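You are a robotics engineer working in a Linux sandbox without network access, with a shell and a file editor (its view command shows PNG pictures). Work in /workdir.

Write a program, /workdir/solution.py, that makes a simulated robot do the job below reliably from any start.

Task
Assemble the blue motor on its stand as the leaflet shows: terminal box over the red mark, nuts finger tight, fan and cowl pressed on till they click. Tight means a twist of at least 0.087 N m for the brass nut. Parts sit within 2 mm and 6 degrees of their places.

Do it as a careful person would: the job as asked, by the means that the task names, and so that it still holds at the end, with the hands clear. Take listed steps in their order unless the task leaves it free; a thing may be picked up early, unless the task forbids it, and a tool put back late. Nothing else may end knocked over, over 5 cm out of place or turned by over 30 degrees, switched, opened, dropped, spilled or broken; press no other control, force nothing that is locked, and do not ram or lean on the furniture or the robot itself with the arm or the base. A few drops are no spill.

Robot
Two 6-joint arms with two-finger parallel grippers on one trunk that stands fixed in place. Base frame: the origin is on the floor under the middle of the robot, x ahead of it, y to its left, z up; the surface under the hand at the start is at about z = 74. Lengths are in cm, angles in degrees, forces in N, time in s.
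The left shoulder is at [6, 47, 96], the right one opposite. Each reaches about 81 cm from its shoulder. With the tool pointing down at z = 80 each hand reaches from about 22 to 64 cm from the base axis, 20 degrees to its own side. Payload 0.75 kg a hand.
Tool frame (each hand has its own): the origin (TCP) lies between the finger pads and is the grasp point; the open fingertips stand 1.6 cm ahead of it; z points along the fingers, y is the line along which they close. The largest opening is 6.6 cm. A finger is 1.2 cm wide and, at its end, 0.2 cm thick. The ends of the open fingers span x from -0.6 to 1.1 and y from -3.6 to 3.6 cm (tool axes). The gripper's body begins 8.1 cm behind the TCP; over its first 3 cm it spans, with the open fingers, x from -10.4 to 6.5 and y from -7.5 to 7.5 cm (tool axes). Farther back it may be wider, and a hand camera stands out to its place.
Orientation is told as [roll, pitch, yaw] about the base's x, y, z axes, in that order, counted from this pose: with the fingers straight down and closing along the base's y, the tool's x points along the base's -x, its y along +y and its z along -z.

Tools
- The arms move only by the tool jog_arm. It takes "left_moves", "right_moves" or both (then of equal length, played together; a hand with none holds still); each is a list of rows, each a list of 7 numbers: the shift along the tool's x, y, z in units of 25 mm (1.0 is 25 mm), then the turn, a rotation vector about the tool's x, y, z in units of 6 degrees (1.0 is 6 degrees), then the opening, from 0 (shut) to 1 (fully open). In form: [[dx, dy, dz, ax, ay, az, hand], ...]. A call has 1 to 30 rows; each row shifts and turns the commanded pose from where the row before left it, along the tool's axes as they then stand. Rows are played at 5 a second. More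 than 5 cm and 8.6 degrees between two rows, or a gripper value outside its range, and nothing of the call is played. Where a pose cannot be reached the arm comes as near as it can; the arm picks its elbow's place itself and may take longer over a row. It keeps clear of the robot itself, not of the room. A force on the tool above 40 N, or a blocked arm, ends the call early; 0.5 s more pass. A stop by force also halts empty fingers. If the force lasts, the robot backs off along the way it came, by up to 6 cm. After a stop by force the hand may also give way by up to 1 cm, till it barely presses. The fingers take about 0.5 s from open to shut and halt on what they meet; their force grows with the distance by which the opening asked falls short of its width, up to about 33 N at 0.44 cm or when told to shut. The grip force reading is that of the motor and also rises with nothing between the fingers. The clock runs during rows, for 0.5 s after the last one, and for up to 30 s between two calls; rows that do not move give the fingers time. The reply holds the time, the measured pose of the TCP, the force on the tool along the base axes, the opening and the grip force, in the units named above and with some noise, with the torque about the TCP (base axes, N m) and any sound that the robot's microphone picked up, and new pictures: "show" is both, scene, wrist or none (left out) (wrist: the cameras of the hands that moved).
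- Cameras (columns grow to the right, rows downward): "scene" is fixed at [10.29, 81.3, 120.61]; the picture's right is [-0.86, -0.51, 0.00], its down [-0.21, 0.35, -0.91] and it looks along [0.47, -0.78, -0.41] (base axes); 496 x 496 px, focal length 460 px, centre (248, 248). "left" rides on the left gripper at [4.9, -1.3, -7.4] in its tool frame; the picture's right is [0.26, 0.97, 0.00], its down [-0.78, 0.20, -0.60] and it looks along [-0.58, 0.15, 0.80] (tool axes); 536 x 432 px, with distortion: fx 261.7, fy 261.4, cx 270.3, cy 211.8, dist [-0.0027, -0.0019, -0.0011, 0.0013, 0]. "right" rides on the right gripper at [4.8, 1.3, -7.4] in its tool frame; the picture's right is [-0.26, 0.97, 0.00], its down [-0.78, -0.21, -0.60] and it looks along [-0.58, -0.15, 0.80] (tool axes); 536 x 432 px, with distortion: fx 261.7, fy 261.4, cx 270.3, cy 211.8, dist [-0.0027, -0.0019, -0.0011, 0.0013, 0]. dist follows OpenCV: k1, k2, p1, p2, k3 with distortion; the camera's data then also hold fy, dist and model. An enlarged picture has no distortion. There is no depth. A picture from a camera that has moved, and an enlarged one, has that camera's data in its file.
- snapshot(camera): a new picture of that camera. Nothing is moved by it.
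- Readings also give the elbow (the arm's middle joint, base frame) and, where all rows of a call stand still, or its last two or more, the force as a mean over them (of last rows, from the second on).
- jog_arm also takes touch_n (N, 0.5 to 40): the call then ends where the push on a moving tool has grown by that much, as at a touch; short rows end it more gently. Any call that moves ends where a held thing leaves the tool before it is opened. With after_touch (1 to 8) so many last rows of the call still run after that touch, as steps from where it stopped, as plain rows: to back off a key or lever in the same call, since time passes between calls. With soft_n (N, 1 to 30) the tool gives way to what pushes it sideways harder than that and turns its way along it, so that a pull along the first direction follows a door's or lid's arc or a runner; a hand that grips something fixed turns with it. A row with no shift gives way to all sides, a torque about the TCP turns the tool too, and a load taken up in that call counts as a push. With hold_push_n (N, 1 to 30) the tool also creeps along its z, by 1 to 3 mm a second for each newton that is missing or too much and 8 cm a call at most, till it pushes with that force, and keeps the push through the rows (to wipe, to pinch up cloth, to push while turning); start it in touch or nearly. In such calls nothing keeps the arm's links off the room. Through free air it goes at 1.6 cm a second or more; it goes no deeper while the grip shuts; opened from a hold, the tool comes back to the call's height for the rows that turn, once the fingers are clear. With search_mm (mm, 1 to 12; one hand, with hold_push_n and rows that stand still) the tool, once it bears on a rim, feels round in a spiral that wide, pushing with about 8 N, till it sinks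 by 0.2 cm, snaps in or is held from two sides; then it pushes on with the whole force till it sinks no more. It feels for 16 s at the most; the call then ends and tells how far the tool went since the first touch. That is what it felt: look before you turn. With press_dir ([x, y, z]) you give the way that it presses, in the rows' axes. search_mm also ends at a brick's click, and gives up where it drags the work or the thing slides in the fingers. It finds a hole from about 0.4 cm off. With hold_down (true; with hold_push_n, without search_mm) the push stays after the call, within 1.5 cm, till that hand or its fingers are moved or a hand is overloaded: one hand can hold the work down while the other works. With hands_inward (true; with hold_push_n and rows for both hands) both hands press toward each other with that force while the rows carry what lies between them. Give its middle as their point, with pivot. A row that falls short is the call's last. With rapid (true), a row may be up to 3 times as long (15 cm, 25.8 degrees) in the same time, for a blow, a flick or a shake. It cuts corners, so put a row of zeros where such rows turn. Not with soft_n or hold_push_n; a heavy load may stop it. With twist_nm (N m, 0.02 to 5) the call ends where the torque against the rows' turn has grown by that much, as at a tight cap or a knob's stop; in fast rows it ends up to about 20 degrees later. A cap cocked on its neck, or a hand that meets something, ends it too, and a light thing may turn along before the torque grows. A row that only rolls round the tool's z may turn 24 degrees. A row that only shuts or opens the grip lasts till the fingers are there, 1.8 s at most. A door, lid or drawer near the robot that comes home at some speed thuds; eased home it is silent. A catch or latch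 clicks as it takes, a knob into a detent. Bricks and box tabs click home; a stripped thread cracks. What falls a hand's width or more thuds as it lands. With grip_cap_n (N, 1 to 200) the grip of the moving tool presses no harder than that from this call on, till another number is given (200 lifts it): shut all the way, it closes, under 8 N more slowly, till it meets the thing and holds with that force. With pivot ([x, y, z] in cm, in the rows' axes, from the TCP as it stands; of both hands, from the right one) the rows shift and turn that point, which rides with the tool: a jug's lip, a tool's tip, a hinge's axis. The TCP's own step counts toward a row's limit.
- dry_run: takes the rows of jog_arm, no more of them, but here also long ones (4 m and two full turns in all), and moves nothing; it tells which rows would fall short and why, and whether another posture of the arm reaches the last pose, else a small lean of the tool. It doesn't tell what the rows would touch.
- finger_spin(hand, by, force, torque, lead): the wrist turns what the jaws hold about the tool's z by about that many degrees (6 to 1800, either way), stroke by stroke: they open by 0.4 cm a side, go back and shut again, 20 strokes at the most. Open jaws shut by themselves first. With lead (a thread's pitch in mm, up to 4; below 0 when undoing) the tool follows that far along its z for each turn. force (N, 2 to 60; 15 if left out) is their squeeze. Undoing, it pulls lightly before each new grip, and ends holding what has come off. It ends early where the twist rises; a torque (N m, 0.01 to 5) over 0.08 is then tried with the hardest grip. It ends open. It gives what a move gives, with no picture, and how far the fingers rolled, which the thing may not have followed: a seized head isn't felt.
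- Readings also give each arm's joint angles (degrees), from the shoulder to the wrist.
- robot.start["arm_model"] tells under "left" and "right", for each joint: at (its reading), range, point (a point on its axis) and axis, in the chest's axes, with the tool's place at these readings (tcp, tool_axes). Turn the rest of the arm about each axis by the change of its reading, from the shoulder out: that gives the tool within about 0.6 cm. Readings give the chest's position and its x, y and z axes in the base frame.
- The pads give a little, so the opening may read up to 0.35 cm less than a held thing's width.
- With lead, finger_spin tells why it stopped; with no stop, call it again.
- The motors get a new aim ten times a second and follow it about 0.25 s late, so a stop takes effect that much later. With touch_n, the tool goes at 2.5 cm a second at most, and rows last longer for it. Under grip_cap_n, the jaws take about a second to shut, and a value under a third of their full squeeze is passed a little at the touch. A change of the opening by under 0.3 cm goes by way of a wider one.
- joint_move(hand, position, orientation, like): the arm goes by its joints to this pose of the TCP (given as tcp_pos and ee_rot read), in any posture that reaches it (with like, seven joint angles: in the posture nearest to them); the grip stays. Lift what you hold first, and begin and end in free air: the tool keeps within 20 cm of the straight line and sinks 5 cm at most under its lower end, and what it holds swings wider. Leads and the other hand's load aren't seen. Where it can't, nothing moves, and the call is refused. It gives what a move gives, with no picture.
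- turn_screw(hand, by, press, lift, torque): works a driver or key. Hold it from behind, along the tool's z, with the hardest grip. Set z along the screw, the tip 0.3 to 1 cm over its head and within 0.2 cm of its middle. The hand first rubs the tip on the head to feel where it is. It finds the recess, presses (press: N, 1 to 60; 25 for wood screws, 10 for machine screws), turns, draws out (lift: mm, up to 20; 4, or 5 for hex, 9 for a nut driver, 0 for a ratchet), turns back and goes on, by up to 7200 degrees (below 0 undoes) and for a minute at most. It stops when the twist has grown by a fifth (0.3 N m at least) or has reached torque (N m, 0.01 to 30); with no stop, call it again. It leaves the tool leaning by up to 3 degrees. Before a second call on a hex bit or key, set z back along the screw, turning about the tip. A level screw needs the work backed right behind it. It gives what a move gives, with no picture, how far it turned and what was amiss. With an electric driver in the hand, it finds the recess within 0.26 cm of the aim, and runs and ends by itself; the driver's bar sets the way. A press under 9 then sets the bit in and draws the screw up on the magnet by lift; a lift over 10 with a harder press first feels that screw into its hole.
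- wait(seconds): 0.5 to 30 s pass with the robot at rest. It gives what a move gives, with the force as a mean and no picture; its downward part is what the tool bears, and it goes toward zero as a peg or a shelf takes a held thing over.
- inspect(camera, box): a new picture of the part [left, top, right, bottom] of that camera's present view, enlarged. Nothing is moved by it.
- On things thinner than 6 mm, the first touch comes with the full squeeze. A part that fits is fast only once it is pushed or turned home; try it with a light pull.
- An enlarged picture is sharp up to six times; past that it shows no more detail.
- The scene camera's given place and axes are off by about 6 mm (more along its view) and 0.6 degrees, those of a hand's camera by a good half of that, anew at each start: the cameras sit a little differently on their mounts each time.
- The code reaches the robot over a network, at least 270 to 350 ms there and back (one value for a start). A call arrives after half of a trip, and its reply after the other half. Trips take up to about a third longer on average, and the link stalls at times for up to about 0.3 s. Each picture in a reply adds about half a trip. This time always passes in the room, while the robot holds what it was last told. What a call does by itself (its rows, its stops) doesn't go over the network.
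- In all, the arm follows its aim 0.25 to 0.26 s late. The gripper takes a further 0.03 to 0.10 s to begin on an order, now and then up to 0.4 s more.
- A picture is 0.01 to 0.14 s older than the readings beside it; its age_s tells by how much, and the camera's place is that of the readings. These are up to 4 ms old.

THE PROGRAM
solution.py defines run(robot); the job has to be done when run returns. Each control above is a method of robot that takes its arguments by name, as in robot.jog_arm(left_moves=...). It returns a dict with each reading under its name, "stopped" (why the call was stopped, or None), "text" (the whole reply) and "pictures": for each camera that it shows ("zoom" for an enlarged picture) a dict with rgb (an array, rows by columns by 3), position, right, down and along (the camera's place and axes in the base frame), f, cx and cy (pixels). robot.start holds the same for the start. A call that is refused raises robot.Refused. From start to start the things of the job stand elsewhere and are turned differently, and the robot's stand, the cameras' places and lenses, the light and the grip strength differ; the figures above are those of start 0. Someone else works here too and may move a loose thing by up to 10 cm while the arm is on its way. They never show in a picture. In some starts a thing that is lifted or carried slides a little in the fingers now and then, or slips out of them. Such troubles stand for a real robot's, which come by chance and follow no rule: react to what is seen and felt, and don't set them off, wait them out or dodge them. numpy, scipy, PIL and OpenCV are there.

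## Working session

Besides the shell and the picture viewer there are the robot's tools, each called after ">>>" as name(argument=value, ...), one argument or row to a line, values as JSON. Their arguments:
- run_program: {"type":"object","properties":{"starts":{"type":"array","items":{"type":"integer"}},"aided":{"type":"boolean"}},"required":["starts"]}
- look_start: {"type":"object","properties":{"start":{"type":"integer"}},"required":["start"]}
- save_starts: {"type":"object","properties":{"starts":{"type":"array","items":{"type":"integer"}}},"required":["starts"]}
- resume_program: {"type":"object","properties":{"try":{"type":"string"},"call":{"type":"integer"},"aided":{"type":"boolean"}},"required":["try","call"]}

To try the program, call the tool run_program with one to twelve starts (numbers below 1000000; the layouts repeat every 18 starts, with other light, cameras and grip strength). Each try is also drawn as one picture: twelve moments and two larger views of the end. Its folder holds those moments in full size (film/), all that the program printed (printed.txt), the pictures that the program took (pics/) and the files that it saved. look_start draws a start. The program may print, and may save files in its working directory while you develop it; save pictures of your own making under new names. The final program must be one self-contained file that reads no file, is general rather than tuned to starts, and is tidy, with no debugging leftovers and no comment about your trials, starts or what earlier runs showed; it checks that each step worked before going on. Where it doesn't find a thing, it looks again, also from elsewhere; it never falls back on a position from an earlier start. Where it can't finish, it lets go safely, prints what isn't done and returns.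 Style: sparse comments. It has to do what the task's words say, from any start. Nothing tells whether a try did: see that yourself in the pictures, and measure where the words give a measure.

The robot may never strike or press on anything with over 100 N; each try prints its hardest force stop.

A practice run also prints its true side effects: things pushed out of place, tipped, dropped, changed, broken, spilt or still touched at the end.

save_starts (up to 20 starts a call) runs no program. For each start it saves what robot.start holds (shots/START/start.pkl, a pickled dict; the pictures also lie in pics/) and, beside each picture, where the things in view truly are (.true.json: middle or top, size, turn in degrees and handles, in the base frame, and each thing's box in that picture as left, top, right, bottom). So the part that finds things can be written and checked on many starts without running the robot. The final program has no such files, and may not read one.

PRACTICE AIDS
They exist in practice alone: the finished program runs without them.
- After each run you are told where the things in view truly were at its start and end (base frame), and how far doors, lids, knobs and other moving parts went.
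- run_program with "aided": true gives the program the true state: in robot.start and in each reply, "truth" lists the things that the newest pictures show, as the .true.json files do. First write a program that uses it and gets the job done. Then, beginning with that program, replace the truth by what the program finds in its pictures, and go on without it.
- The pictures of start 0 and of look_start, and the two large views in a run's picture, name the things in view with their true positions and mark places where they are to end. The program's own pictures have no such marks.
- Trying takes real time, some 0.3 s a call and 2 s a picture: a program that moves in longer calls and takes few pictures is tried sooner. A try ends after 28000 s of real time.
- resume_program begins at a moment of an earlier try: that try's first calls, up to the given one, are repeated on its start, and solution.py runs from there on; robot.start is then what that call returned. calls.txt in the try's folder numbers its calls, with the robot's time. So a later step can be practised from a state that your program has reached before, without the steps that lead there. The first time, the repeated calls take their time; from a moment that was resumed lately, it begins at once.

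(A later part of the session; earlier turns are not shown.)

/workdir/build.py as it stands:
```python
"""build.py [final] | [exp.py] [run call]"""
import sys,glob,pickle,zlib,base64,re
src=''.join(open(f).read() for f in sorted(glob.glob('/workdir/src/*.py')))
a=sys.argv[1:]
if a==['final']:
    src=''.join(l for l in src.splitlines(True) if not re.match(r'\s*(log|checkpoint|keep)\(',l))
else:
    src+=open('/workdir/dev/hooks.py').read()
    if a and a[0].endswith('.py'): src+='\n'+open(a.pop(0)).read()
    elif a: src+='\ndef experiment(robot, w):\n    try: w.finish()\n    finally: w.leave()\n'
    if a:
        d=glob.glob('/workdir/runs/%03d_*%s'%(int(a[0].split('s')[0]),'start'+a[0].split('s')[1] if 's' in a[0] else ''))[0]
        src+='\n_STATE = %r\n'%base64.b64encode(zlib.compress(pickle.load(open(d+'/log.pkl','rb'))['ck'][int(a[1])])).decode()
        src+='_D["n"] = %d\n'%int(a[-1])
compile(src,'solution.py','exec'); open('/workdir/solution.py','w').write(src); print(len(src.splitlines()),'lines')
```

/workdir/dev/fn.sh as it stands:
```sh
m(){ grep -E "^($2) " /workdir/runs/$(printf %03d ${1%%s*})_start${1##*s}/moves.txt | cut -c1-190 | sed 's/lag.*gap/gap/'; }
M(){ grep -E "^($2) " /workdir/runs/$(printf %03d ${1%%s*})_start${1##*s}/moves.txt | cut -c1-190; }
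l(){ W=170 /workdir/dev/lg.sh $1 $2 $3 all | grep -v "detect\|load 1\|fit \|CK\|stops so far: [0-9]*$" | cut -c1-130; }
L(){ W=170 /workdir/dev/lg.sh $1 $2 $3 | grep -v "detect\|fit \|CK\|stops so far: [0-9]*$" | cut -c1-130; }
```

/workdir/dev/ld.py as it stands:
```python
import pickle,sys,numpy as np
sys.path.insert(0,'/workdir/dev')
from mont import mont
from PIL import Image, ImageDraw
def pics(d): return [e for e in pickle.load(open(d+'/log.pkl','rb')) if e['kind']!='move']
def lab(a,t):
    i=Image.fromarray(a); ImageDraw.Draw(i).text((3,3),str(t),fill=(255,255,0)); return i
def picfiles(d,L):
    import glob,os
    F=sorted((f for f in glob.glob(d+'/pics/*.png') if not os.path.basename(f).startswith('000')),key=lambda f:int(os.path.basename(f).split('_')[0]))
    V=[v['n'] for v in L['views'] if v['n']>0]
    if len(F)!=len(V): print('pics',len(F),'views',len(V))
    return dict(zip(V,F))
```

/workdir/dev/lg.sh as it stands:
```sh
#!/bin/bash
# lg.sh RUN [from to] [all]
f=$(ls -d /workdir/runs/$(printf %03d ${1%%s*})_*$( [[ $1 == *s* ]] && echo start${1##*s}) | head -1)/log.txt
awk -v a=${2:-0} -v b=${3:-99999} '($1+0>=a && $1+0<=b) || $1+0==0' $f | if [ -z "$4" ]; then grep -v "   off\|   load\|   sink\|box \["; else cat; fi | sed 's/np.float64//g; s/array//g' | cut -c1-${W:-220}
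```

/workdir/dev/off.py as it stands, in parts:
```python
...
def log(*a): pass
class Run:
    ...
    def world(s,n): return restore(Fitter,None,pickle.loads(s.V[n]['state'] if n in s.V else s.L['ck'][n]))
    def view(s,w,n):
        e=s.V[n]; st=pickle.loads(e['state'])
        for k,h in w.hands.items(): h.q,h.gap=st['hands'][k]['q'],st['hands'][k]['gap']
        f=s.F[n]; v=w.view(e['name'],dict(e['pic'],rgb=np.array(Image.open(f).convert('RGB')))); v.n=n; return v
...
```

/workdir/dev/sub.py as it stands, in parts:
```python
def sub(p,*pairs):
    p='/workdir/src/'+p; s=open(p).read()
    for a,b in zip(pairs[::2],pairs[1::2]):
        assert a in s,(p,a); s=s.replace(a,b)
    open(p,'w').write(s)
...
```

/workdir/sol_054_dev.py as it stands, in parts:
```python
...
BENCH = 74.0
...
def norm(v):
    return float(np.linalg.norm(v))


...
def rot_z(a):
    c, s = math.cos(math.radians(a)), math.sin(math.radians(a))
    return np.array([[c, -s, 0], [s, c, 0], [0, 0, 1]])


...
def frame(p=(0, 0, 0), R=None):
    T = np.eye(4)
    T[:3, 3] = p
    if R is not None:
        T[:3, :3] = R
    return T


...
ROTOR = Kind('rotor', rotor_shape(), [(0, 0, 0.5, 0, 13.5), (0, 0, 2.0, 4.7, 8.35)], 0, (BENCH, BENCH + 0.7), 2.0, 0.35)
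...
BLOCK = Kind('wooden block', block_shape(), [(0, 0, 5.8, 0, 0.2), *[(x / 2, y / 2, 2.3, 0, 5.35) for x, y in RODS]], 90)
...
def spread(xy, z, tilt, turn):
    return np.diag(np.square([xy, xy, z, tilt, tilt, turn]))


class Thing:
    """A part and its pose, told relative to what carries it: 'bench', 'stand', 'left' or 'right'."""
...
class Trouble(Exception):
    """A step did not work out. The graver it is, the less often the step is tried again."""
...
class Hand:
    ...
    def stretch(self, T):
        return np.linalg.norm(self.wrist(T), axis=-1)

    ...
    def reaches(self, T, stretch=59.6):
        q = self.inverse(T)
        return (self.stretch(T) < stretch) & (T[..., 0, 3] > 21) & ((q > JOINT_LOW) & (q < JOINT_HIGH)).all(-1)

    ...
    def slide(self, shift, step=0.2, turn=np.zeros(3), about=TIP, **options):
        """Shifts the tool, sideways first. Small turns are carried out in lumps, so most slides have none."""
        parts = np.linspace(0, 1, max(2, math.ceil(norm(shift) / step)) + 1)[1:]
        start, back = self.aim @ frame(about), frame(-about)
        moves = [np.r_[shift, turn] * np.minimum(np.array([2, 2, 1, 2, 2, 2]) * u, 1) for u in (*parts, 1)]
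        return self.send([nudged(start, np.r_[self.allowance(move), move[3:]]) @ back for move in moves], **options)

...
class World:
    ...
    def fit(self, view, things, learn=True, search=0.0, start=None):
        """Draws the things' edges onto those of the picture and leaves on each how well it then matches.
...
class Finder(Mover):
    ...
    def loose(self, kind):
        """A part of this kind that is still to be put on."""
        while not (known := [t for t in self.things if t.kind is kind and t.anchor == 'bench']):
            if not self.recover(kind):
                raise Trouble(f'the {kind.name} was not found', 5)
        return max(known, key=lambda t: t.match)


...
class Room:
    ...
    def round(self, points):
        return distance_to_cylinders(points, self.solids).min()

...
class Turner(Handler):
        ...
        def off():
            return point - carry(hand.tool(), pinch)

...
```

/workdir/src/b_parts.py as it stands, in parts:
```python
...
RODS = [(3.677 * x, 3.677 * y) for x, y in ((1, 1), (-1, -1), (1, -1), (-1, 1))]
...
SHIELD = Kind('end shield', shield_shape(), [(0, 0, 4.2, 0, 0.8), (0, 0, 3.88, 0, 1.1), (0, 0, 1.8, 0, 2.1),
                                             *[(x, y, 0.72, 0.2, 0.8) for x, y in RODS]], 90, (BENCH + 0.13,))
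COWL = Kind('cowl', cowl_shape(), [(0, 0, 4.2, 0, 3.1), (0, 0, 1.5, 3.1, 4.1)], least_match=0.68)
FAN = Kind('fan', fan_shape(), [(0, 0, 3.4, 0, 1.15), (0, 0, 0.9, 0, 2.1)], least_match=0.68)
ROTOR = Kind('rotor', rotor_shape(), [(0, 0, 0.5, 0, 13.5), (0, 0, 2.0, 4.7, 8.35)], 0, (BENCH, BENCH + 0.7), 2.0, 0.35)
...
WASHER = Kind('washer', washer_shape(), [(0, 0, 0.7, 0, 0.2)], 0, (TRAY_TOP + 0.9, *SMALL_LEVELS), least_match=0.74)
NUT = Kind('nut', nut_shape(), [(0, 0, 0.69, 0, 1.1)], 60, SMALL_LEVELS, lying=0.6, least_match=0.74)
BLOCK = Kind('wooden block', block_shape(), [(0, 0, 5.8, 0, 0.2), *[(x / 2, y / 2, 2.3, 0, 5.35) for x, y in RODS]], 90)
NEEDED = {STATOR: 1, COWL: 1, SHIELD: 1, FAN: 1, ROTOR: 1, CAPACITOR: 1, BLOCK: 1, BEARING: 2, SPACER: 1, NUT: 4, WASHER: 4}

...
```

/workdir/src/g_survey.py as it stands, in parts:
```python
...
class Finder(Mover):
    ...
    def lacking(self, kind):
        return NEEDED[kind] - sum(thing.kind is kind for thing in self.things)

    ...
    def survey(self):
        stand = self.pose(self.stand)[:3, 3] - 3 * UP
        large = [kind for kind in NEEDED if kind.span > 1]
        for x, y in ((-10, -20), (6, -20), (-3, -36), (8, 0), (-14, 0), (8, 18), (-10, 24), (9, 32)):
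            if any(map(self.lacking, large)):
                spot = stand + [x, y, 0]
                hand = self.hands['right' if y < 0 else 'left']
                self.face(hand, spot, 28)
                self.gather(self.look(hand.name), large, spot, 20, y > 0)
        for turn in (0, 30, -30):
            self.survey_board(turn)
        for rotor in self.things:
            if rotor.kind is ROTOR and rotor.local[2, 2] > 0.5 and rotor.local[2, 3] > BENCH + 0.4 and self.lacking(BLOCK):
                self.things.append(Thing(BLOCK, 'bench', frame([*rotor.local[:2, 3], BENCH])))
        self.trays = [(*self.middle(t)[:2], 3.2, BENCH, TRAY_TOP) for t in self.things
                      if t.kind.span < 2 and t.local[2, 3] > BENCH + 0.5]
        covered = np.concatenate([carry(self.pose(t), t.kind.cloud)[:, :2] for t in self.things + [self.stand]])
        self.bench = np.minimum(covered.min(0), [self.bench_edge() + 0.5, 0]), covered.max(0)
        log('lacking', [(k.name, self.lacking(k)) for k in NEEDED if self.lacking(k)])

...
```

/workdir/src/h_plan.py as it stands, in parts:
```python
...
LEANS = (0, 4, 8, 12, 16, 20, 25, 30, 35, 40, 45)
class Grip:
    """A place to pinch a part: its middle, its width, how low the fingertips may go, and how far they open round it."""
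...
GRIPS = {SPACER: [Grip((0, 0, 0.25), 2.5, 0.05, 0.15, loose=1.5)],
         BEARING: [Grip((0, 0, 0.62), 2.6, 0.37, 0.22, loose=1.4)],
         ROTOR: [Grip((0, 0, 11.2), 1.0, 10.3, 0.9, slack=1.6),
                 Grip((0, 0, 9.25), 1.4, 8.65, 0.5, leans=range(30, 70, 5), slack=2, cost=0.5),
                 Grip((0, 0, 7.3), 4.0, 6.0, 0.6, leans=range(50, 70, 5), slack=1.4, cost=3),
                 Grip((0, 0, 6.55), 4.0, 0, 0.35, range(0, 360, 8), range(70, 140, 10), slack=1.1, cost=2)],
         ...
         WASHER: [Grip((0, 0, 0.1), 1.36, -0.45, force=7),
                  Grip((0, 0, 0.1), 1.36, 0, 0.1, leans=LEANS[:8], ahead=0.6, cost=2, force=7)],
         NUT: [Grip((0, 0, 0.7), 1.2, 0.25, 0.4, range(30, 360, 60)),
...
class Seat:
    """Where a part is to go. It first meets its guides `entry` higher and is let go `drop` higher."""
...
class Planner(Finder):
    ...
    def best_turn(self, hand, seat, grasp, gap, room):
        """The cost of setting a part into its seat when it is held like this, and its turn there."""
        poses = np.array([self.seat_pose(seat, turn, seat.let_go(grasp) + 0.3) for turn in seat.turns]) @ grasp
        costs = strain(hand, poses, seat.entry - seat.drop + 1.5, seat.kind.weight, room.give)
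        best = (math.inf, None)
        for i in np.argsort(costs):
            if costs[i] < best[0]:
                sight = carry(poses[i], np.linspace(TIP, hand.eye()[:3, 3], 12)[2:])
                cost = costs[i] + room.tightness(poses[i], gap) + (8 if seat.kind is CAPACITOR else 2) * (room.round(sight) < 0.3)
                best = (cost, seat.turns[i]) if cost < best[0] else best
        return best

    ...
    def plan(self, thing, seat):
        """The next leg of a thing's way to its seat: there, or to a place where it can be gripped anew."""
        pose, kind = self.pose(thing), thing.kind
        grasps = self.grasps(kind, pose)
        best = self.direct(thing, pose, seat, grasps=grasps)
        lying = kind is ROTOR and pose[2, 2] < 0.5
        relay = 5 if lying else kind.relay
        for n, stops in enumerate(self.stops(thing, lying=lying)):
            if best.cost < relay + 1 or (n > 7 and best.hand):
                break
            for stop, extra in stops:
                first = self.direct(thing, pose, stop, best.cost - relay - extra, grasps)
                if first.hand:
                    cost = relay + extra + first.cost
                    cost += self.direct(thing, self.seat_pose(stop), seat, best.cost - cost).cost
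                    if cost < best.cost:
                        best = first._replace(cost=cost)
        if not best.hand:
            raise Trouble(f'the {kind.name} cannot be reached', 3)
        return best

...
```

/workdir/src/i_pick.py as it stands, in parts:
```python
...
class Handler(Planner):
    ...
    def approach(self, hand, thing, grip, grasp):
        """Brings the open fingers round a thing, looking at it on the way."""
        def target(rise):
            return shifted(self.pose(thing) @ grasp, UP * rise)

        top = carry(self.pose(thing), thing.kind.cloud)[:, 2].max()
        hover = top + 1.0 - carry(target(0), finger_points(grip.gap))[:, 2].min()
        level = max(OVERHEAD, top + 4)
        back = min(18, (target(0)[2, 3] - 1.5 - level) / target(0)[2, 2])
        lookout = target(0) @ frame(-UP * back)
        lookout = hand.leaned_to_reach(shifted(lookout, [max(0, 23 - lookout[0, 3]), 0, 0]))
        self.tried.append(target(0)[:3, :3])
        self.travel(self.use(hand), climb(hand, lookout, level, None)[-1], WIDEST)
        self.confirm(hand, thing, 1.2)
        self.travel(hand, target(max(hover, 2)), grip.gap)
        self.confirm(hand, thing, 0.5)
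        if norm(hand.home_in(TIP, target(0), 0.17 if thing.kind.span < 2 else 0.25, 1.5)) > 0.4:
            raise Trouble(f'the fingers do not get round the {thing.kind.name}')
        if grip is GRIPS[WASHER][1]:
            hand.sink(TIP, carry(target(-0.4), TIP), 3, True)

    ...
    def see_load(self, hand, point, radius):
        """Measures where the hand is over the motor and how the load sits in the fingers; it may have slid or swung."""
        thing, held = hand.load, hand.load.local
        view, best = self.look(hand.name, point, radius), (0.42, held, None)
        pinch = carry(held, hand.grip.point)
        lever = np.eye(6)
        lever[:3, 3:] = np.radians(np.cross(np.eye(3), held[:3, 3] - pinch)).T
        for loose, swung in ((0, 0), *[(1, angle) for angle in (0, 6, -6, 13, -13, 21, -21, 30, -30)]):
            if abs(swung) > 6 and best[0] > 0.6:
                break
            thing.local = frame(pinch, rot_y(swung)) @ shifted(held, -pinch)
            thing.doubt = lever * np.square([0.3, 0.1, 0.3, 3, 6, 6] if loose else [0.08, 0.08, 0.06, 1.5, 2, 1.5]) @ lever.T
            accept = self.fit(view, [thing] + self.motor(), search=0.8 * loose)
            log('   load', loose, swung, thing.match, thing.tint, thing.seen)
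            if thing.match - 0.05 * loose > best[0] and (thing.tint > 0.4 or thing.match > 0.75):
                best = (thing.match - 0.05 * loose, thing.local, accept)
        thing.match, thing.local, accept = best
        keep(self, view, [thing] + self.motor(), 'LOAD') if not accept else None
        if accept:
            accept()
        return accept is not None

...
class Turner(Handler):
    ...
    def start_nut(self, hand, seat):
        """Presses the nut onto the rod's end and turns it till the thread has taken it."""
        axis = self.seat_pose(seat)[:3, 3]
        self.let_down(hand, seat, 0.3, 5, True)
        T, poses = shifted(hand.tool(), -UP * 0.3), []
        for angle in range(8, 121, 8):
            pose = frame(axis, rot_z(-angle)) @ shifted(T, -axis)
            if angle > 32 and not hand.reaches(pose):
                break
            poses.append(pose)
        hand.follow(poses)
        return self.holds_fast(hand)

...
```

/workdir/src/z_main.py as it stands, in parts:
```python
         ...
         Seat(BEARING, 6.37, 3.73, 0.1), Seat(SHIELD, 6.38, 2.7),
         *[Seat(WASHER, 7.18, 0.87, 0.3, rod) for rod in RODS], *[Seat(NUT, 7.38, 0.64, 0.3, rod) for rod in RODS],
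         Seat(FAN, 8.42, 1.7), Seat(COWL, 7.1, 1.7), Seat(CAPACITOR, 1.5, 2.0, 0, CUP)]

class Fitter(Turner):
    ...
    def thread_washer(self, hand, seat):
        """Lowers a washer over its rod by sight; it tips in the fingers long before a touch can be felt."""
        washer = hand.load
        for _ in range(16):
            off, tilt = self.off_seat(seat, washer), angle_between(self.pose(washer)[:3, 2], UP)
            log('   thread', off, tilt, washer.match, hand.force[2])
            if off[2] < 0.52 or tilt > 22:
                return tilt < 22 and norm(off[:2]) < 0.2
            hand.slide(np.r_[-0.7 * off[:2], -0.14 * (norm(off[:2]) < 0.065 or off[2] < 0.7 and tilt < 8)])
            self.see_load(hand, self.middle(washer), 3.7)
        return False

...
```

```bash
cd /workdir; . dev/fn.sh; L 54s118 268 310 | grep -v "load\|off " | cut -c1-110 | head -14; l 54s142 146 180 | grep -v "load" | cut -c1-90 | grep -B2 "gap" | head -14; grep -h "FOUND rotor\|FOUND wood" runs/054_start142/log.txt runs/054_start124/log.txt; python - <<'E'
exec(open('/workdir/dev/off.py').read())
R=Run('054_start142')
for n in sorted(R.L['ck']):
    if 140<n<175: print(n,[(t.kind.name,t.local[:3,3].round(2)) for t in R.world(n).things if t.kind in (ROTOR,BLOCK)])
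E
```

```text
273 down [ 0.07 -0.04  0.06] 0.00
277 SITS end shield 0 0.65 0.99 0.68
278 plan washer 8.99 left 30.00 [3.68 3.68 7.18]
289 gap 1.29 for 1.36
291 taken [-0.    0.01 -0.03 -1.25 -5.94  0.48] [ 4.  -2.  -4.1]
291 bring inf None
291 TROUBLE the washer sits badly in the fingers
292 bring 5.57 45
302 plan washer 4.11 right 0.00 [3.68 3.68 7.18]
154    off [ 0.05 -0.1  -0.28] [-0.25  0.12 -0.11] 2.00
155    off [-0.03 -0.09  0.07] [-0.32 -0.15 -0.19] -0.40
156 gap 1.33 for 1.00
--
165    off [ 0.12  0.03 -0.61] [-0.12 -0.19  0.15] 2.80
166    off [ 0.11  0.01 -0.  ] [-0.2  -0.49  0.03] 0.80
167 gap 1.33 for 1.00
--
175    off [ 0.09 -0.06 -0.5 ] [-0.02  0.02 -1.61] 2.50
176    off [ 0.18 -0.05 -0.02] [-0.22 -0.32 -0.1 ] 1.10
177 gap 0.94 for 1.00
56 FOUND rotor [60.31 27.53 74.23] 0.63
50 FOUND wooden block [59.88 27.53 73.94] 0.58
58 FOUND rotor [59.72 27.5  74.66] 0.74
144 [('rotor', array([60.31, 27.53, 74.23]))]
146 [('rotor', array([60.31, 27.53, 74.23]))]
157 [('rotor', array([59.91, 27.62, 74.23]))]
168 [('rotor', array([59.88, 27.65, 74.26]))]
```

```bash
cd /workdir; for d in runs/05[234]_*; do s=${d##*start}; echo "$((s%18)):$(grep -h 'FOUND wood' $d/log.txt | head -1 | awk '{print $NF}')"; done | sort -n | tr '\n' ' '; echo; grep -h "detect.*wood\|detect.*block" runs/054_start142/log.txt | cut -c1-120 | head; cat > /tmp/t.py <<'E'
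exec(open('/workdir/dev/off.py').read())
import re
for name in ('054_start142','054_start124','053_start106','052_start88','054_start125','054_start123','054_start118','054_start117','054_start116','054_start111','053_start103','053_start92'):
    R=Run(name); n=int(re.search(r'^(\d+) FOUND rotor',open(R.d+'/log.txt').read(),re.M)[1]); w2=R.world(min(R.L['ck'])); ro=w2.loose(ROTOR)
    w=R.world(n); v=R.view(w,n); out=[]
    for lv in (0,0.7):
      for a in (0,20,45,70):
        p=ro.local[:3,3]+ro.sight*(BENCH+lv-ro.local[2,3])/ro.sight[2]
        b=Thing(BLOCK,'bench',frame([*p[:2],BENCH],rot_z(a)),spread(0.2,0.05,0.3,10)); r=Thing(ROTOR,'bench',frame(p))
        w.fit(v,[b,r],learn=False); out.append('%.2f/%.2f'%(b.match,b.seen))
    print(name,*out)
E
python /tmp/t.py
```

```text
0:0.69 0:0.71 0:0.78 0:0.81 0:0.83 1:0.79 1:0.81 1:0.81 1:0.82 2:0.82 2:0.88 3:0.71 4:0.86 5:0.84 6:0.71 6:0.74 7:0.89 8:0.87 8:0.87 9:0.81 9:0.85 10:0.83 11:0.88 11:0.89 12:0.82 12:0.86 13:0.81 15:0.83 15:0.83 16: 16:0.57 16:0.58 16:0.59 17:0.60 17:0.67 17:0.68 
44   detect wooden block [([59.8, 27.5, 74.0], 0.43)] 1.6s
054_start142 0.49/0.75 0.07/0.73 0.04/0.74 0.22/0.76 0.60/0.75 0.42/0.75 0.02/0.73 0.26/0.74
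054_start124 0.84/0.75 0.20/0.76 0.04/0.75 0.24/0.74 0.85/0.75 0.17/0.75 0.04/0.72 0.64/0.73
053_start106 0.81/0.75 0.23/0.74 0.04/0.75 0.25/0.74 0.81/0.75 0.18/0.75 0.04/0.73 0.40/0.72
052_start88 0.72/0.75 0.19/0.74 0.03/0.74 0.23/0.74 0.73/0.75 0.14/0.73 0.04/0.72 0.25/0.73
054_start125 0.27/0.77 0.09/0.71 0.03/0.76 0.13/0.77 0.26/0.75 0.09/0.69 0.02/0.69 0.13/0.73
054_start123 0.49/0.31 0.14/0.41 0.01/0.41 0.15/0.38 0.48/0.32 0.22/0.37 0.02/0.41 0.14/0.38
054_start118 0.10/0.73 0.08/0.73 0.04/0.73 0.06/0.73 0.06/0.69 0.06/0.69 0.05/0.70 0.08/0.69
054_start117 0.08/0.73 0.06/0.75 0.02/0.75 0.07/0.72 0.09/0.68 0.06/0.69 0.01/0.70 0.07/0.67
054_start116 0.19/0.76 0.05/0.74 0.02/0.74 0.07/0.75 0.07/0.75 0.06/0.73 0.02/0.73 0.08/0.72
054_start111 0.36/0.52 0.06/0.47 0.04/0.46 0.21/0.47 0.39/0.50 0.06/0.45 0.02/0.42 0.22/0.41
053_start103 0.07/0.71 0.07/0.72 0.04/0.66 0.05/0.69 0.21/0.73 0.05/0.69 0.02/0.65 0.05/0.69
053_start92 0.08/0.71 0.07/0.69 0.03/0.72 0.04/0.71 0.11/0.68 0.07/0.70 0.01/0.71 0.06/0.71
```

```bash
cd /workdir; cat > /tmp/e.py <<'E'
exec(open('/workdir/dev/sub.py').read())
sub('z_main.py',
'''"""Lowers a washer over its rod by sight; it tips in the fingers long before a touch can be felt."""''',
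'''"""Lowers a washer by sight till the rod's tip is in its hole; it tips over long before a touch can be felt."""''',
"""            if off[2] < 0.52 or tilt > 22:
                return tilt < 22 and norm(off[:2]) < 0.2
            hand.slide(np.r_[-0.7 * off[:2], -0.14 * (norm(off[:2]) < 0.065 or off[2] < 0.7 and tilt < 8)])
""","""            centred = norm(off[:2]) < 0.07
            if off[2] < (0.76 if centred else 0.66) or tilt > 22:
                return tilt < 22 and norm(off[:2]) < 0.2
            hand.slide(np.r_[-0.7 * off[:2], -0.14 * centred])
""",
"""         *[Seat(WASHER, 7.18, 0.87, 0.3, rod) for rod in RODS], *[Seat(NUT, 7.38, 0.64, 0.3, rod) for rod in RODS],
""","""         *[Seat(WASHER, 7.18, 0.87, 0.3, rod) for rod in sorted(RODS)], *[Seat(NUT, 7.38, 0.64, 0.3, rod) for rod in RODS],
""")
sub('h_plan.py',
"""leans=LEANS[:8], ahead=0.6, cost=2, force=7)],""","""leans=LEANS[:8], ahead=0.6, cost=2, force=7),
                  Grip((0, 0, 0.1), 1.36, 0, 0.1, leans=LEANS[8:], ahead=0.6, cost=6, force=7)],""",
"""        if not best.hand:
            raise Trouble(f'the {kind.name} cannot be reached', 3)""","""        if not best.hand:
            thing.match = 0  # others of its kind go first
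            raise Trouble(f'the {kind.name} cannot be reached', 3)""",
"""        best = (math.inf, None)
        for i in np.argsort(costs):""","""        if seat.kind is NUT and seat.anchor == 'stand':
            costs += np.clip(3 * (np.roll(hand.stretch(poses), 4) - 58.6), 0, 5)  # it is turned on from there
        best = (math.inf, None)
        for i in np.argsort(costs):""")
sub('i_pick.py',"if grip is GRIPS[WASHER][1]:","if grip in GRIPS[WASHER][1:]:",
"if angle > 32 and not hand.reaches(pose):","if angle > 32 and not hand.reaches(pose, max(58.8, hand.stretch(T) + 0.1)):",
"if abs(swung) > 6 and best[0] > 0.6:","if abs(swung) > 6 and best[0] > (0.72 if thing.kind is WASHER else 0.6):",
"(0, 6, -6, 13, -13, 21, -21, 30, -30)","(0, 6, -6, 13, -13, 21, -21, 30, -30, 40, -40)")
sub('g_survey.py',"if rotor.kind is ROTOR and rotor.local[2, 2] > 0.5 and rotor.local[2, 3] > BENCH + 0.4 and self.lacking(BLOCK):",
"if rotor.kind is ROTOR and rotor.local[2, 2] > 0.5 and self.lacking(BLOCK):")
sub('b_parts.py',"for x, y in RODS]], 90)\nNEEDED","for x, y in RODS]], 90,\n             least_match=0.5)\nNEEDED")
E
python /tmp/e.py; (python dev/t21.py 0 1 > /tmp/o1.txt 2>&1 &  python dev/t21.py 13 10 > /tmp/o2.txt 2>&1; wait); cat /tmp/o1.txt /tmp/o2.txt | cut -c1-400
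```

```text
0 spa:L25 bea:L25 rot:L80(46,2)L55 sta:R42(45,-6)R3(43,1)L31 bea:L25 end:R8(45,-4)L25 was:L30 was:L40 was:L12 was:L25 nut:L30~L27/60 nut:L35~L33/60 nut:L12~L18/108 nut:L40~L45/48 fan:L30 cow:R0(42,-8)L30 cap:L0(39,3)R45 22s
1 spa:L0 bea:L0 rot:L55 sta:R25 bea:L0 end:R0(27,-4)L0 was:L0 was:L16 was:L0 was:L0 nut:L0~L0/300 nut:L0~L0/300 nut:L0~L0/300 nut:L16~L24/108 fan:L4 cow:R0(30,-5)L4 cap:R16 13s
13 spa:L0 bea:L0 rot:L30 sta:endR0(36,-13)R20(38,6)L20 bea:L4 end:R0(36,-3)L4 was:L4 was:L16 was:L0 was:L0 nut:L0~L0/300 nut:L4~L6/120 nut:L0~L0/300 nut:L20~L27/108 fan:L4 cow:R0(36,-3)L4 cap:R50 19s
10 spa:L25 bea:L25 rot:R40 sta:R20 bea:R20 end:R0 was:L25 was:L40 was:L12 was:R25 nut:L35~R0/300 nut:L30~R15/116 nut:L16~R0/300 nut:L0(30,4)R0~R0/300 fan:L0(32,2)R0 cow:R0 cap:R8 11s
```

```bash
cd /workdir; python build.py
```

```text
2283 lines
```

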